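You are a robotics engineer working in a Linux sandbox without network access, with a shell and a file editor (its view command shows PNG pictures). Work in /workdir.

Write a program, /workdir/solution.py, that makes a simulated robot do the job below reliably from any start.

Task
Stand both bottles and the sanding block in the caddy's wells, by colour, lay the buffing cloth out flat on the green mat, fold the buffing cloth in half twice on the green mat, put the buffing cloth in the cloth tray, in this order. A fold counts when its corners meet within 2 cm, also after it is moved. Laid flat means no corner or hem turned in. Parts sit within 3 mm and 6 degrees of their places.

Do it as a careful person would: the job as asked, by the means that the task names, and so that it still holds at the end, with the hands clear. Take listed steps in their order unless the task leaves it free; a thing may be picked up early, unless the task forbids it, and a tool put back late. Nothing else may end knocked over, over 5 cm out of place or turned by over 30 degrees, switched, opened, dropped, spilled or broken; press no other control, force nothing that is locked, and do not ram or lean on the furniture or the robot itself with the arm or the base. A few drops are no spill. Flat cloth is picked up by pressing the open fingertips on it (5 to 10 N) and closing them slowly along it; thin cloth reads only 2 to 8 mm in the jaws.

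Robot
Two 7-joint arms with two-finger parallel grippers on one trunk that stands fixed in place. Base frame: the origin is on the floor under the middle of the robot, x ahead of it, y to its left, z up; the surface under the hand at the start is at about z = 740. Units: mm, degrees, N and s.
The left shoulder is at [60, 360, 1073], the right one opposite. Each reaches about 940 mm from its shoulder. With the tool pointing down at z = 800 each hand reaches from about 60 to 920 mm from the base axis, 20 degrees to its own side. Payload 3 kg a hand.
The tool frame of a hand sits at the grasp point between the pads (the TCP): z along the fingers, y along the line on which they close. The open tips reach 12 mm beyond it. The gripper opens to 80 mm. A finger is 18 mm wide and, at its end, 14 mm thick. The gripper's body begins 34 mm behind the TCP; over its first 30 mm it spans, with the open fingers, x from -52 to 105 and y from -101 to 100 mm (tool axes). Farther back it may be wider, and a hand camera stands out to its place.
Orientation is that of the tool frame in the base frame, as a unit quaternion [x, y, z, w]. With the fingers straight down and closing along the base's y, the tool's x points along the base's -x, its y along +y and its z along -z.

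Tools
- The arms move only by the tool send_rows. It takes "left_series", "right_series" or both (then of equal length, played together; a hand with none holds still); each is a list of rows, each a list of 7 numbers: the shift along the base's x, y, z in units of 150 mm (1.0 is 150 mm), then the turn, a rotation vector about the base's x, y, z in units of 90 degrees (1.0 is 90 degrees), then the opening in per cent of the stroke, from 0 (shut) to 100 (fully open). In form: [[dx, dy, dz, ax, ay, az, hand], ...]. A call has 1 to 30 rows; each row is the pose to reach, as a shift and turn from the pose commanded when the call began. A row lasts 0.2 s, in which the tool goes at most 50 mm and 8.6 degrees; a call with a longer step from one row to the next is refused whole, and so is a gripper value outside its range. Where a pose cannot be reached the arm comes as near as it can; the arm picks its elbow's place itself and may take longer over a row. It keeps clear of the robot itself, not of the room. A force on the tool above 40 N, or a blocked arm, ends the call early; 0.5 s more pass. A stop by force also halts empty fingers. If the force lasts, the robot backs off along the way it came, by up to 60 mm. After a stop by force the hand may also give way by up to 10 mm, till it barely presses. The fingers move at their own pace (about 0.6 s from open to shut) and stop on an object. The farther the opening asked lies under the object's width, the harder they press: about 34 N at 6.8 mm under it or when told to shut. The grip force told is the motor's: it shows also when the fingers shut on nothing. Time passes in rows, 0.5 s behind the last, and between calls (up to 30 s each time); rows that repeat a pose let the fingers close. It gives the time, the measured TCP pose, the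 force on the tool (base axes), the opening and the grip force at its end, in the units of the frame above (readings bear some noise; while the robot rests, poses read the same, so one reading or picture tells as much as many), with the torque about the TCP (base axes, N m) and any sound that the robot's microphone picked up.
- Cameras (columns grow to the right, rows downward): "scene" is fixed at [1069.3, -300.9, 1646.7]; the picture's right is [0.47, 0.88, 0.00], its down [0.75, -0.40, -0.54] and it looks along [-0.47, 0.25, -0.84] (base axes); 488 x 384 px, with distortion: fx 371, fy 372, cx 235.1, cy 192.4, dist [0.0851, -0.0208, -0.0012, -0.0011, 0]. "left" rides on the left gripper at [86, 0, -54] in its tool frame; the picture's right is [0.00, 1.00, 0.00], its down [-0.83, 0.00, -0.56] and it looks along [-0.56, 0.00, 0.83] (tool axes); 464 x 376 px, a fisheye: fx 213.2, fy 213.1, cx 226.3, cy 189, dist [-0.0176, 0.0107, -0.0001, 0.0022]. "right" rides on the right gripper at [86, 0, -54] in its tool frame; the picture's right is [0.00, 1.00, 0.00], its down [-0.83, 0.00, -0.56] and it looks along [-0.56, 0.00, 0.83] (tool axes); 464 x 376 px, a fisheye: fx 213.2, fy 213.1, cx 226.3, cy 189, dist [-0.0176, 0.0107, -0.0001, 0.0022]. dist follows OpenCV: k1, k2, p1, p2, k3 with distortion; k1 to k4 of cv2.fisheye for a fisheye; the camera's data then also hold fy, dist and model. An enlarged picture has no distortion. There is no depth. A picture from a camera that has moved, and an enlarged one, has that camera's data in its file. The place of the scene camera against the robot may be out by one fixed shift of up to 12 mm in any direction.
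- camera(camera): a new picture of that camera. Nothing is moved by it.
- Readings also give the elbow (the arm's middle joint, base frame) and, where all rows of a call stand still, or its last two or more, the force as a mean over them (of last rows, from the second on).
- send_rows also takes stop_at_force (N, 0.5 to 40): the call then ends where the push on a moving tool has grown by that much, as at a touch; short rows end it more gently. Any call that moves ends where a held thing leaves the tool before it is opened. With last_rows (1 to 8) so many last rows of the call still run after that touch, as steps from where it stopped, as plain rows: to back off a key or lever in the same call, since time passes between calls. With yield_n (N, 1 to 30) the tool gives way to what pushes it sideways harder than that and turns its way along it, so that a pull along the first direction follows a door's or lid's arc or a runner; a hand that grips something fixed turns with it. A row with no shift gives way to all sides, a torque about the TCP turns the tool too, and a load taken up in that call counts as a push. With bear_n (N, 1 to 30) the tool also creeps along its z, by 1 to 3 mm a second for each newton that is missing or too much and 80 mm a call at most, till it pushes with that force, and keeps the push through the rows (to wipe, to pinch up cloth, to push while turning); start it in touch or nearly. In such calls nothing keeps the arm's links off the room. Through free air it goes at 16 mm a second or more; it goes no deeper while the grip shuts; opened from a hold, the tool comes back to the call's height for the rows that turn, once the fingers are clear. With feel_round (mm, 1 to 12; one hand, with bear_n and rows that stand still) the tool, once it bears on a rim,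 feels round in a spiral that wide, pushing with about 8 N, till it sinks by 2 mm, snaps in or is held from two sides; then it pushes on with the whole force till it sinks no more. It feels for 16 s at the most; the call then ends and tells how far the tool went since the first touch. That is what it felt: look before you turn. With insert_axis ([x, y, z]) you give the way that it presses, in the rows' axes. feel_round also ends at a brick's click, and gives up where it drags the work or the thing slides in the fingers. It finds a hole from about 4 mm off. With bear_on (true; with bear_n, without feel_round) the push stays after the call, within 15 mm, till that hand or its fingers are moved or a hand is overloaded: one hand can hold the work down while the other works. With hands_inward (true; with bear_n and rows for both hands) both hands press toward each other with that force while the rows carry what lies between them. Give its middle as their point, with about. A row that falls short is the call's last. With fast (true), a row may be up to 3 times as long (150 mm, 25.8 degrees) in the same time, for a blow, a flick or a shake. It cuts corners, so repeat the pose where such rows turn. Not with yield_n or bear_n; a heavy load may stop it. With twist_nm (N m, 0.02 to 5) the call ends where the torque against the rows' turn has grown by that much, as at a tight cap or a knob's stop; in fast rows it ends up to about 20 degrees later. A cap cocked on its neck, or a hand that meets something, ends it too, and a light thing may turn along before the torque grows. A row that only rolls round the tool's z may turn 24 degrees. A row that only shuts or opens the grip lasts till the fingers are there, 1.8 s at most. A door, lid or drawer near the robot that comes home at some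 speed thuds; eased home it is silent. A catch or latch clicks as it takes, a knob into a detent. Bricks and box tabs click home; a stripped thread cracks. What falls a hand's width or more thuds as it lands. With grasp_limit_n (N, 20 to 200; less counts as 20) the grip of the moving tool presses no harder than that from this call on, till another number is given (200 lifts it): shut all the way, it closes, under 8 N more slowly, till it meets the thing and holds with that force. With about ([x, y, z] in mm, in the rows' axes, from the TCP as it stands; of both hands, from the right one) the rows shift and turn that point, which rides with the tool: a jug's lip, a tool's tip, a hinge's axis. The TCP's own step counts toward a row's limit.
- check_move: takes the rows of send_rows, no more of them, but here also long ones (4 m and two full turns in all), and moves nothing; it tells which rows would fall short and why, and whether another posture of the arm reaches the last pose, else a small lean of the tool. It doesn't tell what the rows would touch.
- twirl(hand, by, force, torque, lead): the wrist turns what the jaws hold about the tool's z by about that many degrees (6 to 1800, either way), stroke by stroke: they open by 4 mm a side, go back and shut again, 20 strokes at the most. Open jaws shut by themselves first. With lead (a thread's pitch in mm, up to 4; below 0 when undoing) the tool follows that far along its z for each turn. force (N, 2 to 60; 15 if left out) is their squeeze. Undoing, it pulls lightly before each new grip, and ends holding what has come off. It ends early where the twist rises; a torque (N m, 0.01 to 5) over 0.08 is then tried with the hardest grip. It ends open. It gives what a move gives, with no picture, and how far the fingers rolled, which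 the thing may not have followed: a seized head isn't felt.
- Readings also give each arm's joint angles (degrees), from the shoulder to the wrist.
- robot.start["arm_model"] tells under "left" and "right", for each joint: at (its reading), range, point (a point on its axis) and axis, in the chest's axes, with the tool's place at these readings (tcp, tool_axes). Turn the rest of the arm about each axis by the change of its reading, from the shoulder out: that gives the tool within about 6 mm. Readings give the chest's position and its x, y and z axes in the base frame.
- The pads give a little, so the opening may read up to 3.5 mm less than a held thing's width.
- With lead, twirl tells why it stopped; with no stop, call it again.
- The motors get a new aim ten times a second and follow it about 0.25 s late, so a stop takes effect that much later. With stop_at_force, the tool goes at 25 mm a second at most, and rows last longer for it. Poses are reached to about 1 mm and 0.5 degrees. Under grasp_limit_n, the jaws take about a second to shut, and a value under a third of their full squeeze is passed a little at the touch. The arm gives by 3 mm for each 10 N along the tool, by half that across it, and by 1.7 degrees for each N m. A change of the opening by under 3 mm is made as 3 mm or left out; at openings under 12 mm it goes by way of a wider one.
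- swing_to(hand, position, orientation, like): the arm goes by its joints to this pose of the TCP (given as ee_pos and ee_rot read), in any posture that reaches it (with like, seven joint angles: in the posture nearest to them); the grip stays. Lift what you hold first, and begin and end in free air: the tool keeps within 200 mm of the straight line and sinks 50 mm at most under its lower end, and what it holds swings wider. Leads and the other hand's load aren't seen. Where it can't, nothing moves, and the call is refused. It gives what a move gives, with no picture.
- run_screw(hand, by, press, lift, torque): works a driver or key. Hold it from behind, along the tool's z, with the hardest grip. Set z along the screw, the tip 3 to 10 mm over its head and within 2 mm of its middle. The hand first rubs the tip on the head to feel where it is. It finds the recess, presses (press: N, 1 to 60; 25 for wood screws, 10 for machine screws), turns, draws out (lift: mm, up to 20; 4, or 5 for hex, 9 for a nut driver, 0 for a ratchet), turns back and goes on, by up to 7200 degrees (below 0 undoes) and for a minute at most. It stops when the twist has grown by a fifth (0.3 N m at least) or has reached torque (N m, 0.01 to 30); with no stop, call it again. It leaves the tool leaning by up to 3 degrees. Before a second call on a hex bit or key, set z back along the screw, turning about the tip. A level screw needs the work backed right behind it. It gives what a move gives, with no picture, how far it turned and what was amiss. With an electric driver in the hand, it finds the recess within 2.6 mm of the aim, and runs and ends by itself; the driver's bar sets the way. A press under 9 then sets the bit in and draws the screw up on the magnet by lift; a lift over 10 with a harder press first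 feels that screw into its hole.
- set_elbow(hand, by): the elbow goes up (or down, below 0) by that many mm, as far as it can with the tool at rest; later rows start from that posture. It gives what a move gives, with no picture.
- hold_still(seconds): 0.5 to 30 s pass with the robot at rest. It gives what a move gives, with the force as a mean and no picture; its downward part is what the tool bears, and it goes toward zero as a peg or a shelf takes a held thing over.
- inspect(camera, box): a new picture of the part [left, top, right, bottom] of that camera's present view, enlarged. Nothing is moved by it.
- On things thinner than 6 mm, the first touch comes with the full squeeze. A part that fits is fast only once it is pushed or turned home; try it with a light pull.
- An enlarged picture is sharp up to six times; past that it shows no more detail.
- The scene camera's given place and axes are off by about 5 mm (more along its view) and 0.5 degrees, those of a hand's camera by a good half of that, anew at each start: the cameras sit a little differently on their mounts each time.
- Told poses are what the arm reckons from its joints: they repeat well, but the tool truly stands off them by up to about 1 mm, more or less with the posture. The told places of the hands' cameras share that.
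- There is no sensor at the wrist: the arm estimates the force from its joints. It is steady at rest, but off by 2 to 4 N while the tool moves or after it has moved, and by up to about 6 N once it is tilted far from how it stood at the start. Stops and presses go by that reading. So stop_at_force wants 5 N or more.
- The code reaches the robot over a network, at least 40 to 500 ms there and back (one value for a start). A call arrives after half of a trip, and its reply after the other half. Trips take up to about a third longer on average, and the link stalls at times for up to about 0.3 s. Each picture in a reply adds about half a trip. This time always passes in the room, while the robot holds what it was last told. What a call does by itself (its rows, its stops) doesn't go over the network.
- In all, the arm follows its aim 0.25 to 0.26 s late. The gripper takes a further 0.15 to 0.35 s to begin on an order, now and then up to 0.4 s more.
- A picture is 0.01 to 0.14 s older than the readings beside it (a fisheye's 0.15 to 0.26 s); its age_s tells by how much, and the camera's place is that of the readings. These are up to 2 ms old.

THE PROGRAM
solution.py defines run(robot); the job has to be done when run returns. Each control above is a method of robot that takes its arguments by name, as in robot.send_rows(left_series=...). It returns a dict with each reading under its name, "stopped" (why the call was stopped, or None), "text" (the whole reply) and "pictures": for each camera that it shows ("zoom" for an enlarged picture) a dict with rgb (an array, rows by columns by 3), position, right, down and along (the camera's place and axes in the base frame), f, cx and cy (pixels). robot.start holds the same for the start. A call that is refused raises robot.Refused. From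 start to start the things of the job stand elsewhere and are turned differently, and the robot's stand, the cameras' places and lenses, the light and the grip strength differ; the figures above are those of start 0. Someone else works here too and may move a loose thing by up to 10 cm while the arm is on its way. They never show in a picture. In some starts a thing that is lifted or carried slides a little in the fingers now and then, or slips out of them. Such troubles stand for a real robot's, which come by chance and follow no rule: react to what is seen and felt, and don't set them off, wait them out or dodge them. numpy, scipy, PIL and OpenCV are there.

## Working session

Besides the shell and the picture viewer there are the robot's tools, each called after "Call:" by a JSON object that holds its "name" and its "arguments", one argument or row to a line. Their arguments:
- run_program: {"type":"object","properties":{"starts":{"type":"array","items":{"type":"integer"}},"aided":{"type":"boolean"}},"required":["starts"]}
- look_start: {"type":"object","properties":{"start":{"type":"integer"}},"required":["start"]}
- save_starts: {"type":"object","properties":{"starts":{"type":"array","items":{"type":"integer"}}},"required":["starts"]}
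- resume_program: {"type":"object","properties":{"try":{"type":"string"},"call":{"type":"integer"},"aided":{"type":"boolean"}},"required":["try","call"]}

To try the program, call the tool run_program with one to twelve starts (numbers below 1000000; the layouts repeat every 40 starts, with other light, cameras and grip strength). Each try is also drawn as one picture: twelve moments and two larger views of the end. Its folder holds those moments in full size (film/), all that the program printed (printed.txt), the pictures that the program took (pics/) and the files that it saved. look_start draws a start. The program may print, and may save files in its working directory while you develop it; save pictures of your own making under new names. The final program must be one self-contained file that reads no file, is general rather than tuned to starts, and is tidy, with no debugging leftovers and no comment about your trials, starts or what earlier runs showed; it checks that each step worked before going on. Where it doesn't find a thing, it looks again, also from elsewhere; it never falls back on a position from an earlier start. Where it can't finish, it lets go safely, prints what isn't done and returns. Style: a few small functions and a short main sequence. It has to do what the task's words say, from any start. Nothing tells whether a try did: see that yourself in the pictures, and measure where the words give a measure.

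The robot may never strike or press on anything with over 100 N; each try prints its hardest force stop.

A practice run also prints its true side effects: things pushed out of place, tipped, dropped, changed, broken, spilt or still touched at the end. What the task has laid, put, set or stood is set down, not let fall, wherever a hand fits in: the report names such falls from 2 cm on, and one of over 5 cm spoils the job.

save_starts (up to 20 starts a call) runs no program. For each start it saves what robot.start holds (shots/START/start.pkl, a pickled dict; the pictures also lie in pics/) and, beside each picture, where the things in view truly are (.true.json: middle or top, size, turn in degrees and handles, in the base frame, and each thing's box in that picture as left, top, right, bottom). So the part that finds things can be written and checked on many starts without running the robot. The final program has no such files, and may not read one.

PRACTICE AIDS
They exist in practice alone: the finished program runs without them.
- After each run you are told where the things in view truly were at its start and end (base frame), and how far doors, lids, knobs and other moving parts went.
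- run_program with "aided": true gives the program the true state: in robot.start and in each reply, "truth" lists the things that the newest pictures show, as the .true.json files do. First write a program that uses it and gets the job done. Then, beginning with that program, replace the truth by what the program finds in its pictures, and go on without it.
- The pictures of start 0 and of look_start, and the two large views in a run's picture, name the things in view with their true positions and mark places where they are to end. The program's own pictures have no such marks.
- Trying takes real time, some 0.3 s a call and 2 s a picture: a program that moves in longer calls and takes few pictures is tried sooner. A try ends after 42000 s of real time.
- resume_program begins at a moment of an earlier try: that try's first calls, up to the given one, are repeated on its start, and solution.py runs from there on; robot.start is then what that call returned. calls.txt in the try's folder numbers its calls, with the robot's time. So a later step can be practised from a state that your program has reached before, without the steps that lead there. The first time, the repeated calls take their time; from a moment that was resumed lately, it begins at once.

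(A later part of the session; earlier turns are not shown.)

```bash
cd /workdir && ls && ls src dev runs && cat src/a_core.py
```

```text
dev
pics
runs
shots
solution.py
src
start0
dev:
base.py
col.py
dbg.py
e1.py
e2.py
e3.py
e4.py
e5.py
e6.py
m1.png
m2.png
mont.py
tab.py
tab2.py
vt.py

runs:
002_start0
003_start0
003_start1
003_start2
003_start3
004_start0
005_start0
005_start1
005_start10
005_start19
005_start2
005_start3
006_start0
006_start1
006_start2
006_start3
007_start3
008_start3

src:
a_core.py
b_clothsee.py
c_spread.py
import cv2
import numpy as np
from scipy import ndimage, optimize
from scipy.spatial.transform import Rotation as Rot

HANDS = ('left', 'right')
SIDE = {'left': 1, 'right': -1}
OTHER = {'left': 'right', 'right': 'left'}
SHOULDER = {h: np.array([60.0, 360.0 * SIDE[h], 1073.0]) for h in HANDS}
ARM_SPAN = 703.0        # shoulder to wrist, a little short of the stretched arm
TIP = 12.0              # fingertips beyond the TCP
BENCH = 740.0
MAT = 742.0
CLEAR = 1190.0          # TCP height above everything on the bench
LENS = np.array([86.0, 0.0, -54.0])     # hand camera in the tool frame


class Failed(Exception):
    """A step could not be done."""


# ---------------------------------------------------------------- geometry

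def norm(v):
    return float(np.linalg.norm(v))


def unit(v):
    return np.asarray(v, float) / (norm(v) + 1e-9)


def wrap(angle, period=360):
    return (angle + period / 2) % period - period / 2


def heading(v):
    return float(np.degrees(np.arctan2(v[1], v[0])))


def way(angle):
    return np.array([np.cos(np.radians(angle)), np.sin(np.radians(angle))])


def left_of(v):
    return np.array([-v[1], v[0]])


def pose(xy, z, yaw=0.0, lean=(0, 0), gap=80.0):
    """A hand's pose: place, turn about the vertical, the way the fingers lean (degrees), opening."""
    return np.array([xy[0], xy[1], z, yaw, lean[0], lean[1], gap], float)


def changed(q, xy=None, z=None, yaw=None, lean=None, gap=None):
    q = q.copy()
    for where, value in ((slice(0, 2), xy), (2, z), (3, yaw), (slice(4, 6), lean), (6, gap)):
        if value is not None:
            q[where] = value
    return q


def tool_rot(q):
    return (Rot.from_rotvec([q[5], -q[4], 0], degrees=True) * Rot.from_euler('z', q[3], degrees=True)
            * Rot.from_quat([0, 1, 0, 0]))


def finger_way(q):
    tilt = np.radians(np.hypot(q[4], q[5]))
    return np.array([*unit(q[4:6]) * np.sin(tilt), -np.cos(tilt)])


def outward(hand, xy):
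    return unit(np.asarray(xy[:2]) - SHOULDER[hand][:2])


def stretch(hand, q):
    """Distance from the shoulder to the wrist that a pose needs."""
    axis = finger_way(q)
    v = q[:3] - 207 * axis - SHOULDER[hand]
    along = v @ axis
    return float(np.hypot(along, norm(v - along * axis) - 88))


def leaned_out(hand, q, span=ARM_SPAN):
    """The pose with the fingers leaning outward as far as the arm's length calls for."""
    best = q
    for extra in range(1, 60):
        if stretch(hand, best) <= span:
            break
        trial = changed(q, lean=q[4:6] + extra * outward(hand, q))
        if stretch(hand, trial) > stretch(hand, best):
            break
        best = trial
    return best


def easy_yaw(hand, xy):
    """The yaw at which the last joint is in the middle of its range."""
    return heading(outward(hand, xy)) - 45 * SIDE[hand]


def yaw_for(hand, xy, yaw, period=360):
    return easy_yaw(hand, xy) + wrap(yaw - easy_yaw(hand, xy), period)


# ---------------------------------------------------------------- the arms

class Rig:
    """Moves the hands through absolute poses and keeps the newest readings."""

    def __init__(self, robot):
        self.robot = robot
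        self.read = robot.start
        self.aim = {h: self.measured(h, min(self.opening(h), 80.0)) for h in HANDS}

    def pos(self, hand):
        return np.array(self.read[hand + '_ee_pos'], float)

    def rot(self, hand):
        return Rot.from_quat(self.read[hand + '_ee_rot'])

    def opening(self, hand):
        return float(self.read[hand + '_opening'])

    def measured(self, hand, gap):
        p, axis = self.pos(hand), self.rot(hand).apply([0, 0, 1])
        q = pose(p, p[2], 0, unit(axis[:2]) * np.degrees(np.arccos(np.clip(-axis[2], -1, 1))), gap)
        roll = (tool_rot(q).inv() * self.rot(hand)).as_rotvec(degrees=True)[2]
        return changed(q, yaw=yaw_for(hand, p, -roll))

    def trace(self, ways, step):
        """Poses, one a row, along straight lines through each hand's waypoints."""
        now = {h: self.measured(h, self.aim[h][6]) for h in ways}
        rows = {h: [] for h in ways}
        for i in range(max(len(w) for w in ways.values())):
            goal = {h: w[min(i, len(w) - 1)] for h, w in ways.items()}
            part = np.linspace(0, 1, 41)
            fine = {h: np.array([leaned_out(h, now[h] + (goal[h] - now[h]) * t) if t else now[h] for t in part])
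                    for h in ways}
            cost = np.full(40, 1e-4)
            for path in fine.values():
                d = np.diff(path, axis=0)
                turn = np.hypot(d[:, 3], np.hypot(d[:, 4], d[:, 5])) + 0.3 * np.hypot(d[:, 4], d[:, 5])
                cost = np.maximum(cost, np.maximum(np.linalg.norm(d[:, :3], axis=1) / step, turn / 7.8))
            run = np.r_[0, np.cumsum(cost)]
            marks = np.linspace(0, run[-1], int(np.ceil(run[-1])) + 1)[1:]
            for h, path in fine.items():
                rows[h] += list(np.array([np.interp(marks, run, column) for column in path.T]).T)
                now[h] = path[-1]
        return rows

    def move(self, ways, step=45.0, hold=0, **options):
        """ways: {hand: [pose, ...]}. Returns why the move was stopped, or None."""
        rows = {h: r + [r[-1]] * hold for h, r in self.trace(ways, step).items()}
        base = {h: (self.pos(h), self.rot(h)) for h in ways}
        for first in range(0, len(next(iter(rows.values()))), 30):
            series = {}
            for h in ways:
                part, (p, r) = rows[h][first:first + 30], base[h]
                series[h + '_series'] = [
                    [*((q[:3] - p) / 150).tolist(), *((tool_rot(q) * r.inv()).as_rotvec(degrees=True) / 90).tolist(),
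                     float(np.clip(q[6] / 0.8, 0, 100))] for q in part]
                base[h] = (part[-1][:3], tool_rot(part[-1]))
            self.read = self.robot.send_rows(**series, **options)
            if self.read['stopped']:
                break
        for h in ways:
            self.aim[h] = ways[h][-1].copy()
        return self.read['stopped']

    def go(self, hand, step=45.0, hold=0, options=None, **change):
        return self.move({hand: [changed(self.aim[hand], **change)]}, step, hold, **(options or {}))

    def grip(self, hands, gaps, **options):
        """Takes the fingers through these openings, a row each, with the hands at rest."""
        rows = [[0, 0, 0, 0, 0, 0, float(g / 0.8)] for g in gaps]
        self.read = self.robot.send_rows(**{h + '_series': rows for h in hands}, **options)
        for h in hands:
            self.aim[h][6] = gaps[-1]
        return self.read['stopped']


def parked(hand):
    xy = (430, 330 * SIDE[hand])
    return pose(xy, CLEAR, -60 * SIDE[hand])


def park(rig, hands=HANDS):
    rig.move({h: [changed(rig.aim[h], z=max(rig.aim[h][2], 950)), parked(h)] for h in hands})


# ---------------------------------------------------------------- cameras

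def project(cam, points):
    d = np.atleast_2d(np.asarray(points, float)) - cam['position']
    x, y, z = d @ cam['right'], d @ cam['down'], d @ cam['along']
    k = cam.get('dist')
    if k is not None and cam.get('model') == 'fisheye':
        r = np.hypot(x, y) + 1e-9
        t = np.arctan2(r, z)
        scale = t * np.polyval([k[3], k[2], k[1], k[0], 1], t * t) / r
        a, b = x * scale, y * scale
    else:
        a, b = x / np.maximum(z, 1), y / np.maximum(z, 1)
        if k is not None:
            r2 = np.minimum(a * a + b * b, 2.0)
            scale = np.polyval([k[4], k[1], k[0], 1], r2)
            a, b = (a * scale + 2 * k[2] * a * b + k[3] * (r2 + 2 * a * a),
                    b * scale + k[2] * (r2 + 2 * b * b) + 2 * k[3] * a * b)
    return np.stack([cam['f'] * a + cam['cx'], cam.get('fy', cam['f']) * b + cam['cy']], 1)


def box_points(xy, half, low, high):
    return [[xy[0] + a * half, xy[1] + b * half, z] for a in (-1, 1) for b in (-1, 1) for z in (low, high)]


def hsv(rgb):
    """Hue in degrees, saturation and value from 0 to 1."""
    return cv2.split(cv2.cvtColor(rgb.astype(np.float32) / 255, cv2.COLOR_RGB2HSV))


class Plan:
    """A picture laid onto a level plane: a square map round a point."""

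    def __init__(self, cam, centre, half, z, grain=1.0):
        self.cam, self.grain, self.origin = cam, grain, np.asarray(centre[:2], float) - half
        steps = np.arange(0, 2 * half, grain)
        self.x, self.y = np.meshgrid(self.origin[0] + steps, self.origin[1] + steps)
        self.points = np.stack([self.x.ravel(), self.y.ravel(), np.full(self.x.size, z)], 1)
        uv = project(cam, self.points).astype(np.float32).reshape(*self.x.shape, 2)
        height, width = cam['rgb'].shape[:2]
        self.seen = (uv[..., 0] >= 0) & (uv[..., 0] <= width - 1) & (uv[..., 1] >= 0) & (uv[..., 1] <= height - 1)
        self.rgb = cv2.remap(cam['rgb'], uv, None, cv2.INTER_LINEAR)

    def place(self, pixels):
        return self.origin + np.asarray(pixels, float).reshape(-1, 2) * self.grain

    def sample(self, image, xy):
        return ndimage.map_coordinates(image, ((np.atleast_2d(xy) - self.origin) / self.grain).T[::-1],
                                       order=1, mode='nearest')
```

```bash
cd /workdir && cat src/b_clothsee.py src/c_spread.py
```

```text
# ---------------------------------------------------------------- seeing the cloth

class Rect:
    """A rectangle on the bench; its axis u points away from the robot, v to the left."""

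    def __init__(self, centre, angle, size):
        quarter = round(angle / 90)
        self.centre, self.angle = np.asarray(centre[:2], float), angle - 90 * quarter
        self.size = np.array(size[::-1] if quarter % 2 else size, float)
        self.axes = np.array([way(self.angle), way(self.angle + 90)])

    def at(self, u, v):
        return self.centre + np.array([u, v]) @ self.axes

    def local(self, xy):
        return (np.asarray(xy) - self.centre) @ self.axes.T

    def inset(self, xy):
        """How far inside the border points lie."""
        return (self.size / 2 - np.abs(self.local(xy))).min(-1)


def cloth_mask(plan, mat):
    """The largest orange patch of a map; on the mat, all that is not green belongs to it."""
    hue, sat, val = hsv(cv2.GaussianBlur(plan.rgb, (0, 0), 0.7))
    orange = np.where((hue > 8) & (hue < 40) & (val > 0.08) & plan.seen, sat - 0.015 * (hue - 30), 0)
    labels, count = ndimage.label(ndimage.binary_opening(orange > 0.62, iterations=2))
    if not count:
        return labels > 0
    core = labels == 1 + np.argmax(np.bincount(labels.ravel())[1:])
    inset = mat.inset(plan.points[:, :2]).reshape(hue.shape)
    green = ndimage.binary_opening((hue > 90) & (hue < 190) & (sat > 0.25) & (inset > -12))
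    on_mat = np.zeros(hue.shape, np.uint8)
    if green.any():
        cv2.fillConvexPoly(on_mat, cv2.convexHull(cv2.findNonZero(green.astype(np.uint8))), 1)
    on_mat = ndimage.binary_erosion(on_mat, iterations=2) | (inset > 10)
    pale = on_mat & ((hue < 70) | (hue > 340)) & (val > 0.12) & (sat > 0.12) & plan.seen
    return ndimage.binary_fill_holes(ndimage.binary_dilation(core, iterations=40, mask=pale | (orange > 0.56)))


def outline_of(plan, mask):
    """The mask's border, anticlockwise, a point every millimetre."""
    found = cv2.findContours(mask.astype(np.uint8), cv2.RETR_EXTERNAL, cv2.CHAIN_APPROX_NONE)[0]
    points = ndimage.gaussian_filter1d(plan.place(max(found, key=len)), 1.5, axis=0, mode='wrap')
    if cv2.contourArea(points.astype(np.float32), True) < 0:
        points = points[::-1]
    points = np.vstack([points, points[:1]])
    run = np.r_[0, np.cumsum(np.linalg.norm(np.diff(points, axis=0), axis=1))]
    return np.stack([np.interp(np.arange(0, run[-1]), run, c) for c in points.T], 1)


def fit_line(points):
    middle = points.mean(0)
    direction = np.linalg.svd(points - middle, full_matrices=False)[2][0]
    return middle, direction * np.sign(direction @ (points[-1] - points[0]))


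def straight_run(points, slack=3.5):
    """How many of the points, from the first on, lie along one line."""
    count = 25
    while count + 5 < len(points):
        middle, direction = fit_line(points[6:count + 5])
        if np.abs((points[6:count + 5] - middle) @ left_of(direction)).max() > slack + count / 100:
            break
        count += 5
    return count


class Corner:
    """A convex point of the outline, with the two edges that leave it."""

    def __init__(self, view, index):
        ring = np.roll(view.outline, -index, axis=0)
        self.tip, self.index = ring[0], index
        self.sides = (ring, np.roll(ring[::-1], 1, axis=0))
        self.lengths = [straight_run(side[:340]) for side in self.sides]
        self.ways = [fit_line(side[6:min(n, 70)])[1] for side, n in zip(self.sides, self.lengths)]
        self.angle = (heading(self.ways[1]) - heading(self.ways[0])) % 360
        self.inward = unit(self.ways[0] + self.ways[1])
        self.light = [np.roll(view.light, -index)[::sign][8:max(n - 15, 25)].mean()
                      for sign, n in zip((1, -1), self.lengths)]


class ClothView:
    """The cloth as seen from above."""

    def __init__(self, plan, mat):
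        self.plan, self.mask = plan, cloth_mask(plan, mat)
        self.area = self.mask.sum() * plan.grain ** 2
        if self.area < 3000:
            raise Failed('the cloth is not in view')
        self.centre = np.array([plan.x[self.mask].mean(), plan.y[self.mask].mean()])
        self.outline = outline_of(plan, self.mask)
        ahead, behind = (np.roll(self.outline, n, axis=0) - self.outline for n in (-14, 14))
        chord = ahead - behind
        self.normal = chord[:, ::-1] * [1, -1] / np.linalg.norm(chord, axis=1, keepdims=True)
        value = cv2.GaussianBlur(plan.rgb.max(2).astype(np.float32), (0, 0), 1.5)
        near, far = (plan.sample(value, self.outline + d * self.normal) for d in (6, 22))
        self.light = np.clip(near / np.maximum(far, 1), 0, 1.02)
        angle = np.degrees(np.arctan2(behind[:, 1], behind[:, 0]) - np.arctan2(ahead[:, 1], ahead[:, 0])) % 360
        sharp = (angle == ndimage.minimum_filter1d(angle, 25, mode='wrap')) & (angle < 145)
        self.corners = [Corner(self, i) for i in np.flatnonzero(sharp)]


def view_pose(hand, target, distance, yaw, lean=(0, 0), gap=80.0):
    """A pose that has the target in the part of the hand camera's picture that the fingers leave free."""
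    q = pose((0, 0), 0, yaw, lean, gap)
    sight = np.array([-np.sin(np.radians(18)), 0, np.cos(np.radians(18))])
    q[:3] = np.asarray(target) - tool_rot(q).apply(LENS + distance * sight)
    return q


def enlarged(rig, camera, points):
    """An enlarged picture of the part of a camera's view that holds these points."""
    cam = dict(rig.robot.start['pictures'][camera])
    if camera in HANDS:
        start = rig.robot.start
        turn = rig.rot(camera) * Rot.from_quat(start[camera + '_ee_rot']).inv()
        cam['position'] = rig.pos(camera) + turn.apply(cam['position'] - np.array(start[camera + '_ee_pos']))
        cam.update({axis: turn.apply(np.array(cam[axis])) for axis in ('right', 'down', 'along')})
    size = np.array(cam['rgb'].shape[1::-1])
    uv = project(cam, points)
    low, high = np.clip(uv.min(0), 0, size - 24), np.clip(uv.max(0) + 1, 24, size)
    box = [int(v) for v in (*low, *np.maximum(high, low + 24))]
    return rig.robot.inspect(camera=camera, box=box)['pictures']['zoom']


def nearer_hand(xy):
    return 'left' if xy[1] > 0 else 'right'


def look_down(rig, xy, half, hand=None):
    """An enlarged picture of the bench round a point, taken from straight above."""
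    hand = hand or nearer_hand(xy)
    out = outward(hand, xy)
    q = view_pose(hand, [*xy, MAT], max(1.8 * half, 300), heading(out) - 180 * SIDE[hand], 18 * out)
    ways = {hand: [changed(rig.aim[hand], z=max(rig.aim[hand][2], 950)), q]}
    if norm(rig.aim[OTHER[hand]][:3] - parked(OTHER[hand])[:3]) > 1:
        park(rig, [OTHER[hand]])
    rig.move(ways, hold=1)
    return enlarged(rig, hand, box_points(xy, half, MAT, MAT))


def see_cloth(rig, mat, xy=None, half=235):
    xy = mat.centre if xy is None else xy
    return ClothView(Plan(look_down(rig, xy, half), xy, half + 40, MAT + 1), mat)


# ---------------------------------------------------------------- spreading the cloth

CLOTH = 300.0           # side of the square cloth
PINCH_GAP = 50.0
BITE = 19.0             # from a hem to the middle of a pinch
END = 16.0              # from a corner to the middle of a pinch, along the hem


def holds(rig, hand):
    return rig.opening(hand) > 0.8


def pinch(rig, spots):
    """Presses the open fingertips on the cloth and closes them along it. spots: {hand: pose}."""
    rig.move({h: [changed(q, z=max(rig.aim[h][2], 950)), changed(q, z=MAT + 90)] for h, q in spots.items()})
    rig.move({h: [changed(q, z=MAT + TIP + 5)] for h, q in spots.items()}, step=25)
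    for h in spots:
        rig.grip([h], [PINCH_GAP] * 3, bear_n=7)
    if rig.grip(spots, np.linspace(PINCH_GAP, 0, 9)[1:]):
        rig.grip(spots, [0, 0])
    for h in spots:
        rig.aim[h] = rig.measured(h, 0)
    log('pinch', [(h, rig.opening(h), rig.pos(h).round()) for h in spots])
    return all(holds(rig, h) for h in spots)


def let_go(rig, hands, gap=24):
    rig.grip(hands, [gap / 2, gap, gap])
    ways = {}
    for h in hands:
        q = rig.aim[h].copy()
        q[:3] -= 40 * finger_way(q)
        ways[h] = [q, changed(q, z=q[2] + 60)]
    rig.move(ways, step=25)


def trail_by_tip(rig, mat, tip, inward):
    """Lifts the cloth by one point and draws it over the mat, so that its far corner trails behind."""
    xy = tip + BITE * inward
    side = 1 if mat.local((500, 0))[1] < 0 else -1
    hand = 'left' if side > 0 else 'right'
    yaw = yaw_for(hand, xy, heading(inward) + 90, 180)
    if not pinch(rig, {hand: pose(xy, MAT, yaw, gap=PINCH_GAP)}):
        return let_go(rig, [hand])
    start, end = mat.at(-165, -side * 175), mat.at(125, side * 130)
    lead = unit(end - start)
    top = MAT + 440
    yaw = yaw_for(hand, start, yaw + heading(lead) - heading(-inward))
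    lifted = changed(rig.aim[hand], xy=xy + 60 * inward, z=MAT + 260)
    rig.move({hand: [lifted, pose(start, top, yaw, gap=0)]}, hold=5)
    dbg(rig, 'hang')
    rig.move({hand: [pose(start, top - 45, yaw, gap=0), pose(start + 70 * lead, top - 85, yaw, gap=0),
                     pose(end, MAT + 35, yaw, gap=0)]}, step=30)
    let_go(rig, [hand])


def pair_poses(middle, z, angle, width, lean=(0, 0), gap=0.0):
    """Both hands on one line, cameras outward; hands that are close lean apart."""
    apart = np.clip((230 - width) / 5, 0, 27)
    return {h: pose(middle + SIDE[h] * width / 2 * way(angle), z, angle - 90 - 90 * SIDE[h],
                    np.asarray(lean) - SIDE[h] * apart * way(angle), gap) for h in HANDS}


def carry_pair(rig, stations, **how):
    """Takes both hands through stations of (middle, z, angle, width, lean)."""
    poses = [pair_poses(*s) for s in stations]
    return rig.move({h: [p[h] for p in poses] for h in HANDS}, **how)


def lift_hem(rig, a, b, inward, width):
    """Pinches a hem at two points and lifts the cloth clear. Returns the side that lay down."""
    angle = 90 + wrap(heading(a - b) - 90, 180)
    middle = (a + b) / 2 + BITE * inward
    if not pinch(rig, pair_poses(middle, MAT, angle, norm(a - b), gap=PINCH_GAP)):
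        return None
    carry_pair(rig, [(middle + 30 * inward, MAT + 150, angle, norm(a - b)),
                     (middle + 60 * inward, MAT + CLOTH + 40, angle, width)], step=35)
    return middle + 60 * inward, angle


def swing_pair(rig, held, goal, angle, width):
    z = MAT + CLOTH + 40
    carry_pair(rig, [(held[0] + (goal - held[0]) * t, z, held[1] + (angle - held[1]) * t, width)
                     for t in np.linspace(0, 1, 2 + int(abs(angle - held[1]) / 8))[1:]], hold=5)


def trail_by_hem(rig, mat, corner, k, width):
    """Lays the cloth by a corner and a point of its hem; the corner's other hem comes to lie straight."""
    along = corner.ways[k]
    inward = left_of(along) * (1 if k == 0 else -1)
    a = corner.tip + END * along
    held = lift_hem(rig, a, a + width * along, inward, width)
    if held is None:
        return let_go(rig, HANDS)
    corner_side = -np.sign(along @ way(held[1]))
    side = 1 if mat.local((500, 0))[1] < 0 else -1
    angle = mat.angle + 90 + 40 * side
    lead = left_of(way(angle)) * np.sign(-inward @ left_of(way(held[1])))
    centre = mat.at(-20, 0) + corner_side * 20 * way(angle)
    start, end = centre - 180 * lead, centre + 150 * lead
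    swing_pair(rig, held, start, angle, width)
    dbg(rig, 'hang2')
    carry_pair(rig, [(start, MAT + CLOTH - 10, angle, width), (start + 60 * lead, MAT + CLOTH - 45, angle, width),
                     (end, MAT + 30, angle, width)], step=30)
    let_go(rig, HANDS)


def lay_flat(rig, mat, first, second):
    """Lays the cloth out on the mat by two neighbouring corners."""
    along = unit(second.tip - first.tip)
    inward = left_of(along) * np.sign(left_of(along) @ (first.inward + second.inward))
    width = CLOTH - 2 * END - 4
    held = lift_hem(rig, first.tip + END * along, second.tip - END * along, inward, width)
    if held is None:
        return let_go(rig, HANDS)
    angle, lead = mat.angle + 90, -mat.axes[0]
    start, end = mat.at(165, 0), mat.at(-150, 0)
    swing_pair(rig, held, start, angle, width)
    dbg(rig, 'hang3')
    carry_pair(rig, [(start, MAT + CLOTH - 10, angle, width), (start + 50 * lead, MAT + CLOTH - 45, angle, width),
                     (end, MAT + 24, angle, width, -20 * lead)], step=30)
    let_go(rig, HANDS)


def true_corners(view):
    return [c for c in view.corners if 72 < c.angle < 108 and min(c.light) > 0.9 and min(c.lengths) >= 35]


def whole_hems(view):
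    corners = true_corners(view)
    return [(a, b) for a in corners for b in corners
            if 0.9 * CLOTH < norm(b.tip - a.tip) < 1.04 * CLOTH
            and a.ways[0] @ unit(b.tip - a.tip) > 0.9 and b.ways[1] @ unit(a.tip - b.tip) > 0.9]


def is_flat(view):
    return view.area > 0.96 * CLOTH ** 2 and len(whole_hems(view)) == 4


def spread_cloth(rig, mat):
    for _ in range(8):
        view = see_cloth(rig, mat)
        dbg(rig, 'top', view)
        if is_flat(view):
            return view
        hems = whole_hems(view)
        short = [(c, k) for c in true_corners(view) for k in (0, 1) if c.lengths[k] >= 105 and c.light[k] > 0.93]
        if hems:
            log('lay_flat')
            lay_flat(rig, mat, *max(hems, key=lambda e: abs(unit(e[0].tip - e[1].tip)[1]) - e[0].tip[0] / 500))
        elif short:
            c, k = max(short, key=lambda e: e[0].lengths[e[1]] + 100 * abs(e[0].ways[e[1]][1]) - e[0].tip[0] / 5)
            log('by hem', c.lengths[k])
            trail_by_hem(rig, mat, c, k, min(c.lengths[k] - END - 16, 200))
        else:
            c = max(view.corners, key=lambda c: norm(c.tip - view.centre) - abs(c.angle - 85)
                    + 300 * np.mean(c.light) - c.tip[0] / 4)
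            log('by tip', c.tip.round())
            trail_by_tip(rig, mat, c.tip, c.inward)
    raise Failed('the cloth does not lie flat')
```

```bash
cd /workdir && cat dev/dbg.py dev/e5.py dev/e6.py dev/vt.py dev/mont.py; ls shots/0 shots/0/pics; cat shots/0/pics/*scene*.true.json
```

```text
import pickle, time
_n = [0]
_T0 = time.time()
def log(*a):
    with open('log.txt', 'a') as f: print(*a, file=f)
def truth(r, name, key=None):
    for t in r.get('truth', []):
        if t['name'] == name and (key is None or key in t): return t
def dbg(rig, name, view=None):
    _n[0] += 1; n = f'd{_n[0]:02d}_{name}'
    if view is None:
        c = np.mean([rig.pos(h) for h in HANDS if rig.aim[h][6] < 1] or [np.array([650, 0, 800])], 0)
        r = rig.robot.inspect(camera='scene', box=_box(rig, box_points(c, 170, 742, c[2] + 30)))
        cv2.imwrite(n + '.png', r['pictures']['zoom']['rgb'][:, :, ::-1]); t = truth(r, 'buffing cloth')
    else:
        t = rig.__dict__.get('truth_cloth')
        pickle.dump((view.plan.cam, t, view.plan.origin + view.plan.x.shape[0] * view.plan.grain / 2, rig.__dict__.get('mat_dbg')), open(n + '.pkl', 'wb'))
    log(n, 't', rig.read['t'], 'call', rig.robot.calls, [rig.opening(h) for h in HANDS], t and np.array(t['own_corners']).astype(int).tolist(), t and t['lies_open'])
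def _box(rig, pts):
    uv = project(rig.robot.start['pictures']['scene'], pts)
    return [int(v) for v in (*np.clip(uv.min(0), 0, [450, 350]), *np.clip(uv.max(0), 30, [488, 384]))]
class Spy:
    """counts calls, logs stops, keeps the truth"""
    def __init__(s, robot):
        s._r = robot; s.start = robot.start; s.Refused = robot.Refused; s.calls = 0; s.rig = None
        if 'scene' not in s.start.get('pictures', {}) or 'left' not in s.start['pictures'] or 'right' not in s.start['pictures']:
            s.start = dict(s.start); s.start['pictures'] = {}
            for c in ('scene', 'left', 'right'):
                r = robot.camera(camera=c); s.start['pictures'][c] = r['pictures'][c]; s.calls += 1
                s.start['truth'] = s.start.get('truth', []) + r.get('truth', [])
            if 'left_ee_pos' not in s.start:
                r = robot.hold_still(seconds=0.5); s.calls += 1
                s.start.update({k: v for k, v in r.items() if k not in ('pictures', 'truth')})
    def __getattr__(s, name):
        f = getattr(s._r, name)
        def g(**kw):
            r = f(**kw); s.calls += 1
            if r.get('stopped'): log('  STOP call', s.calls, r['stopped'][:110])
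            if name == 'send_rows':
                extra = [l for l in r['text'].split('\n') if not l.startswith(('t:', 'left_', 'right_', 'chest', 'left joints', 'right joints', 'stop'))]
                if extra: log('  call', s.calls, ' | '.join(extra)[:260])
            if s.rig is not None and truth(r, 'buffing cloth'): s.rig.truth_cloth = truth(r, 'buffing cloth')
            s.last = r
            return r
        return g


def run(robot):
    robot=Spy(robot); rig=Rig(robot); robot.rig=rig
    m=truth(robot.start,'green mat'); mat=Rect(m['top'],m['yaw'],m['size']); rig.mat_dbg=(mat.centre,mat.angle,mat.size)
    rig.move({h:[changed(rig.aim[h],z=CLEAR),parked(h)] for h in HANDS})
    try: spread_cloth(rig,mat); print('FLAT',_n[0])
    except Failed as e: print(e)
    print('real',round(time.time()-_T0))


def run(robot):
    robot=Spy(robot); rig=Rig(robot); robot.rig=rig
    def show():
        r=rig.read
        for h in HANDS: print(h,r[h+'_ee_pos'],r[h+'_ft_force'],r[h+'_joint angles'],r[h+'_opening'],r['stopped'])
    for h in HANDS: rig.aim[h][6]=0
    m=(rig.pos('left')+rig.pos('right'))[:2]/2
    for z in (775,800,850):
        carry_pair(rig,[(m+[(z-757)*0.2,0],z,90,133)],step=35); show()
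    for w in (140,146):
        carry_pair(rig,[(m+[(z-757)*0.2,0],z,90,w)],step=35); show()
import sys,pickle,glob;sys.path.insert(0,'dev')
from mont import mont
exec(open('src/a_core.py').read()); exec(open('src/b_clothsee.py').read())
def draw(v,t=None):
    im=v.plan.rgb[:,:,::-1].copy(); P=lambda p:tuple(((np.array(p[:2])-v.plan.origin)/v.plan.grain).round().astype(int).tolist())
    for p,l in zip(v.outline[::2],v.light[::2]): cv2.circle(im,P(p),0,(255,255,255) if l>0.93 else (255,0,0) if l>0.85 else (0,0,0),2)
    if t:
        for k in t['own_corners']: cv2.circle(im,P(k),5,(255,0,255),2)
    for c in v.corners:
        if 60<c.angle<120:
            for w,n in zip(c.ways,c.lengths): cv2.line(im,P(c.tip),P(c.tip+w*n),(0,0,255),1)
            s=f"{c.angle:.0f} {c.lengths[0]},{c.lengths[1]} {c.light[0]*100:.0f},{c.light[1]*100:.0f}"
            o=P(c.tip-c.inward*14); o=(min(max(o[0]-60,0),im.shape[1]-150),o[1]+4)
            cv2.putText(im,s,o,0,0.45,(0,0,0),3);cv2.putText(im,s,o,0,0.45,(0,255,255),1)
    return im
if __name__=='__main__':
    import os
    ims=[];L=[]; sc=float(os.environ.get('SC',0.6)); cols=int(os.environ.get('COLS',6))
    fs=[]
    for f in sys.argv[1:]:
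        fs+=sorted(glob.glob(f+'/d[0-9]*'+os.environ.get('PAT','*'))) if os.path.isdir(f) else [f]
    for f in fs:
        if f.endswith('png'):
            im=cv2.imread(f); ims.append(cv2.resize(im,None,fx=480/max(im.shape),fy=480/max(im.shape))); L.append(f[14:-4]); continue
        cam,t,c,m=pickle.load(open(f,'rb'))[:4]
        v=ClothView(Plan(cam,c,240,743),Rect(*m)); ims.append(draw(v,t)); L.append(f[14:-4]+f' {v.area/900:.0f}%')
    mont(ims,'dev/m1.png',cols,sc,L)
import sys,cv2,numpy as np
def mont(files,out,cols,scale=1.0,labels=None):
    ims=[]
    for i,f in enumerate(files):
        im=cv2.imread(f) if isinstance(f,str) else f
        if scale!=1: im=cv2.resize(im,None,fx=scale,fy=scale,interpolation=cv2.INTER_CUBIC if scale>1 else cv2.INTER_AREA)
        else: im=im.copy()
        l=labels[i] if labels else (f[-28:] if isinstance(f,str) else str(i))
        cv2.putText(im,l,(3,14),0,0.45,(0,0,0),3);cv2.putText(im,l,(3,14),0,0.45,(255,255,255),1)
        ims.append(im)
    h=max(i.shape[0] for i in ims);w=max(i.shape[1] for i in ims)
    rows=(len(ims)+cols-1)//cols
    M=np.zeros((rows*h,cols*w,3),np.uint8)
    for i,im in enumerate(ims):
        M[(i//cols)*h:(i//cols)*h+im.shape[0],(i%cols)*w:(i%cols)*w+im.shape[1]]=im
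    cv2.imwrite(out,M)
if __name__=='__main__':
    mont(sys.argv[4:],sys.argv[1],int(sys.argv[2]),float(sys.argv[3]))
shots/0:
pics
start.pkl

shots/0/pics:
000_left.json
000_left.png
000_left.true.json
000_right.json
000_right.png
000_right.true.json
000_scene.json
000_scene.png
000_scene.true.json
{"time_s": 0.0, "things": [{"name": "polish bottle", "centre": [852.0, -316.0, 790.0], "size": [44.0, 44.0, 100.0], "yaw": -155.0, "tilt": 0, "foot_top_z": [740.0, 840.0], "box": [169, 312, 193, 342]}, {"name": "sealant bottle", "centre": [525.0, -319.0, 786.0], "size": [34.0, 34.0, 92.0], "yaw": 58.0, "tilt": 0, "foot_top_z": [740.0, 832.0], "box": [121, 200, 140, 226]}, {"name": "sanding block", "centre": [676.0, -437.0, 763.0], "size": [50.0, 30.0, 46.0], "yaw": -91.0, "tilt": 0, "foot_top_z": [740.0, 786.0], "box": [91, 274, 121, 299]}, {"name": "buffing cloth", "centre": [568.0, 45.0, 763.0], "corners": [[663.0, 52.0, 767.0], [533.0, 113.0, 744.0], [469.0, 40.0, 753.0], [570.0, -28.0, 755.0]], "top_z": 816.0, "own_corners": [[608.0, -19.0, 743.0], [663.0, 52.0, 767.0], [519.0, 28.0, 743.0], [504.0, -41.0, 753.0]], "lies_open": 0.22, "box": [221, 151, 278, 205]}, {"name": "green mat", "top": [609.0, -15.0, 742.0], "size": [390.0, 370.0], "yaw": 90.0}, {"name": "cloth tray", "top": [691.0, 353.0, 744.0], "size": [204.0, 204.0], "yaw": 73.0}, {"name": "polishing caddy", "centre": [680.0, -285.0, 754.0], "size": [190.0, 72.0, 28.0], "yaw": -180.0, "tilt": 0, "foot_top_z": [740.0, 768.0], "box": [141, 227, 196, 302]}, {"name": "red plug", "centre": [583.0, -530.0, 746.0], "size": [13.0, 13.0, 52.0], "yaw": 90.0, "tilt": 90, "foot_top_z": [740.0, 753.0], "box": [54, 265, 64, 284]}, {"name": "right lamp cluster", "centre": [485.0, -601.0, 804.0], "size": [150.0, 98.0, 128.0],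 "yaw": 90.0, "tilt": 0, "foot_top_z": [740.0, 868.0], "box": [-21, 204, 55, 282]}, {"name": "red plug", "centre": [583.0, -580.0, 746.0], "size": [13.0, 13.0, 52.0], "yaw": 90.0, "tilt": 90, "foot_top_z": [740.0, 753.0], "box": [32, 274, 42, 294]}, {"name": "red test lead", "centre": [702.0, -555.0, 742.0], "corners": [[779.0, -576.0, 742.0], [779.0, -539.0, 742.0], [607.0, -530.0, 746.0], [607.0, -580.0, 746.0]], "top_z": 746.0, "box": [37, 283, 80, 364]}, {"name": "cloth tray", "centre": [691.0, 353.0, 752.0], "size": [210.0, 210.0, 25.0], "yaw": 73.0, "tilt": 0, "foot_top_z": [740.0, 765.0], "box": [324, 132, 421, 205]}, {"name": "blue plug", "centre": [583.0, -630.0, 746.0], "size": [13.0, 13.0, 52.0], "yaw": 90.0, "tilt": 90, "foot_top_z": [740.0, 753.0], "box": [9, 284, 20, 304]}, {"name": "blue plug", "centre": [583.0, -680.0, 746.0], "size": [13.0, 13.0, 52.0], "yaw": 90.0, "tilt": 90, "foot_top_z": [740.0, 753.0], "box": [-14, 294, -3, 316]}]}
```

View /workdir/start0/pics/000_scene.png

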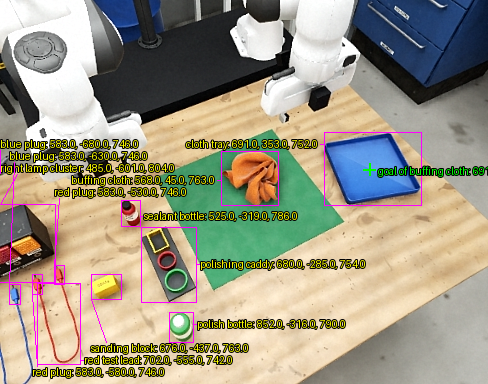

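```bash
cd /workdir && python3 dev/mont.py dev/m2.png 5 0.8 $(for i in $(seq 0 19); do echo shots/$i/pics/000_scene.png; done); cat dev/tab2.py; python3 dev/tab2.py; ls runs/006_start0
```

```text
import json,pickle,sys,numpy as np,glob
for s in range(20):
    d=pickle.load(open(f'shots/{s}/start.pkl','rb'))
    T={}
    for c in ['scene','left','right']:
        for t in json.load(open(f'shots/{s}/pics/000_{c}.true.json'))['things']:
            T.setdefault(t['name']+('_top' if 'top' in t else ''),t)
    m=T['green mat_top'];a=np.radians(m['yaw']-90);R=np.array([[np.cos(a),np.sin(a)],[-np.sin(a),np.cos(a)]])
    o=[]
    for n in ['wiring chart','right lamp cluster','polishing caddy','cloth tray','polish bottle','sealant bottle','sanding block']:
        t=T.get(n)
        if t: o.append(f"{n[:7]} {(R@(np.array(t['centre'][:2])-m['top'][:2])).round().astype(int).tolist()}"+(f" {t['size']} {t['foot_top_z']}" if s in(2,3) and n[0] in 'wr' else '')+(f" {int((t['yaw']-m['yaw']+180)%360-180)}" if n[:7] in('polishi','cloth t') else ''))
    print(s,'base',(R@(-np.array(m['top'][:2]))).round(),' | '.join(o))
0 base [-609.   15.] right l [-124, -586] | polishi [71, -270] 90 | cloth t [82, 368] -17 | polish  [243, -301] | sealant [-84, -304] | sanding [67, -422]
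1 base [676.  40.] cloth t [22, 344] -9 | polish  [207, -322] | sealant [-37, -351] | sanding [53, -345]
2 base [-636.  -53.] right l [-129, -585] [150.0, 98.0, 128.0] [740.0, 868.0] | polishi [68, -271] 90 | cloth t [-21, 354] -1 | polish  [71, -448] | sealant [-82, -434] | sanding [-35, -366]
3 base [-648.   52.] wiring  [-285, -792] [420.0, 130.0, 380.0] [740.0, 1120.0] | right l [-122, -585] [150.0, 98.0, 128.0] [740.0, 868.0] | cloth t [116, 363] -1 | polish  [134, -367] | sealant [-143, -346] | sanding [-42, -362]
4 base [694.  32.] polishi [69, -271] 90 | cloth t [74, 365] -9 | polish  [215, -274] | sealant [2, -350] | sanding [-115, -351]
5 base [-681.  -98.] right l [-127, -585] | polishi [69, -271] 90 | cloth t [64, 338] -6 | polish  [107, -427] | sealant [-125, -352] | sanding [0, -387]
6 base [783. -47.] polishi [71, -270] 90 | polish  [302, -281] | sealant [-63, -270] | sanding [248, -400]
7 base [-708.    8.] wiring  [-291, -790] | right l [-127, -585] | cloth t [34, 372] -20 | polish  [153, -464] | sealant [-71, -376] | sanding [-92, -302]
8 base [739.  -1.] polishi [68, -270] 90 | polish  [310, -235] | sealant [-81, -350] | sanding [98, -348]
9 base [703.   6.] cloth t [54, 349] 3 | polish  [210, -320] | sealant [-98, -361] | sanding [112, -381]
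10 base [-621. -129.] right l [-131, -585] | polishi [67, -271] 90 | cloth t [51, 325] -2 | polish  [120, -448] | sealant [-98, -326] | sanding [-87, -431]
11 base [-692. -175.] wiring  [-289, -791] | right l [-126, -586] | cloth t [48, 375] 25 | polish  [255, -425] | sealant [-220, -254] | sanding [171, -376]
12 base [680. -22.] polishi [71, -271] 90 | cloth t [42, 345] -3 | polish  [232, -396] | sealant [70, -361] | sanding [0, -413]
13 base [-636.  -56.] right l [-124, -585] | polishi [71, -270] 90 | cloth t [162, 324] -5 | polish  [159, -405] | sealant [-103, -301] | sanding [77, -404]
14 base [-674. -275.] right l [-121, -586] | polishi [72, -269] 90 | polish  [217, -335] | sealant [-2, -377] | sanding [81, -462]
15 base [-721.   69.] right l [-128, -585] | polishi [69, -270] 90 | cloth t [6, 359] 16 | polish  [189, -369] | sealant [-160, -366] | sanding [-69, -282]
16 base [746. -36.] polish  [95, -360] | sealant [-121, -431] | sanding [-50, -431]
17 base [697. -72.] right l [-121, -586] | polishi [72, -270] 90 | cloth t [23, 344] -12 | polish  [304, -337] | sealant [-37, -360] | sanding [23, -435]
18 base [-652.   46.] right l [-130, -584] | polishi [69, -270] 90 | cloth t [16, 355] 1 | polish  [250, -319] | sealant [-24, -438] | sanding [50, -402]
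19 base [-613.  -30.] right l [-127, -585] | polishi [70, -270] 90 | cloth t [50, 372] -7 | polish  [175, -353] | sealant [-35, -437] | sanding [61, -343]
calls.txt
d01_top.pkl
d02_hang.png
d03_top.pkl
d04_hang2.png
d05_top.pkl
d06_hang3.png
d07_top.pkl
d08_hang3.png
d09_top.pkl
d10_hang3.png
d11_top.pkl
d12_hang3.png
d13_top.pkl
d14_hang.png
d15_top.pkl
film.png
log.txt
printed.txt
solution.py
```

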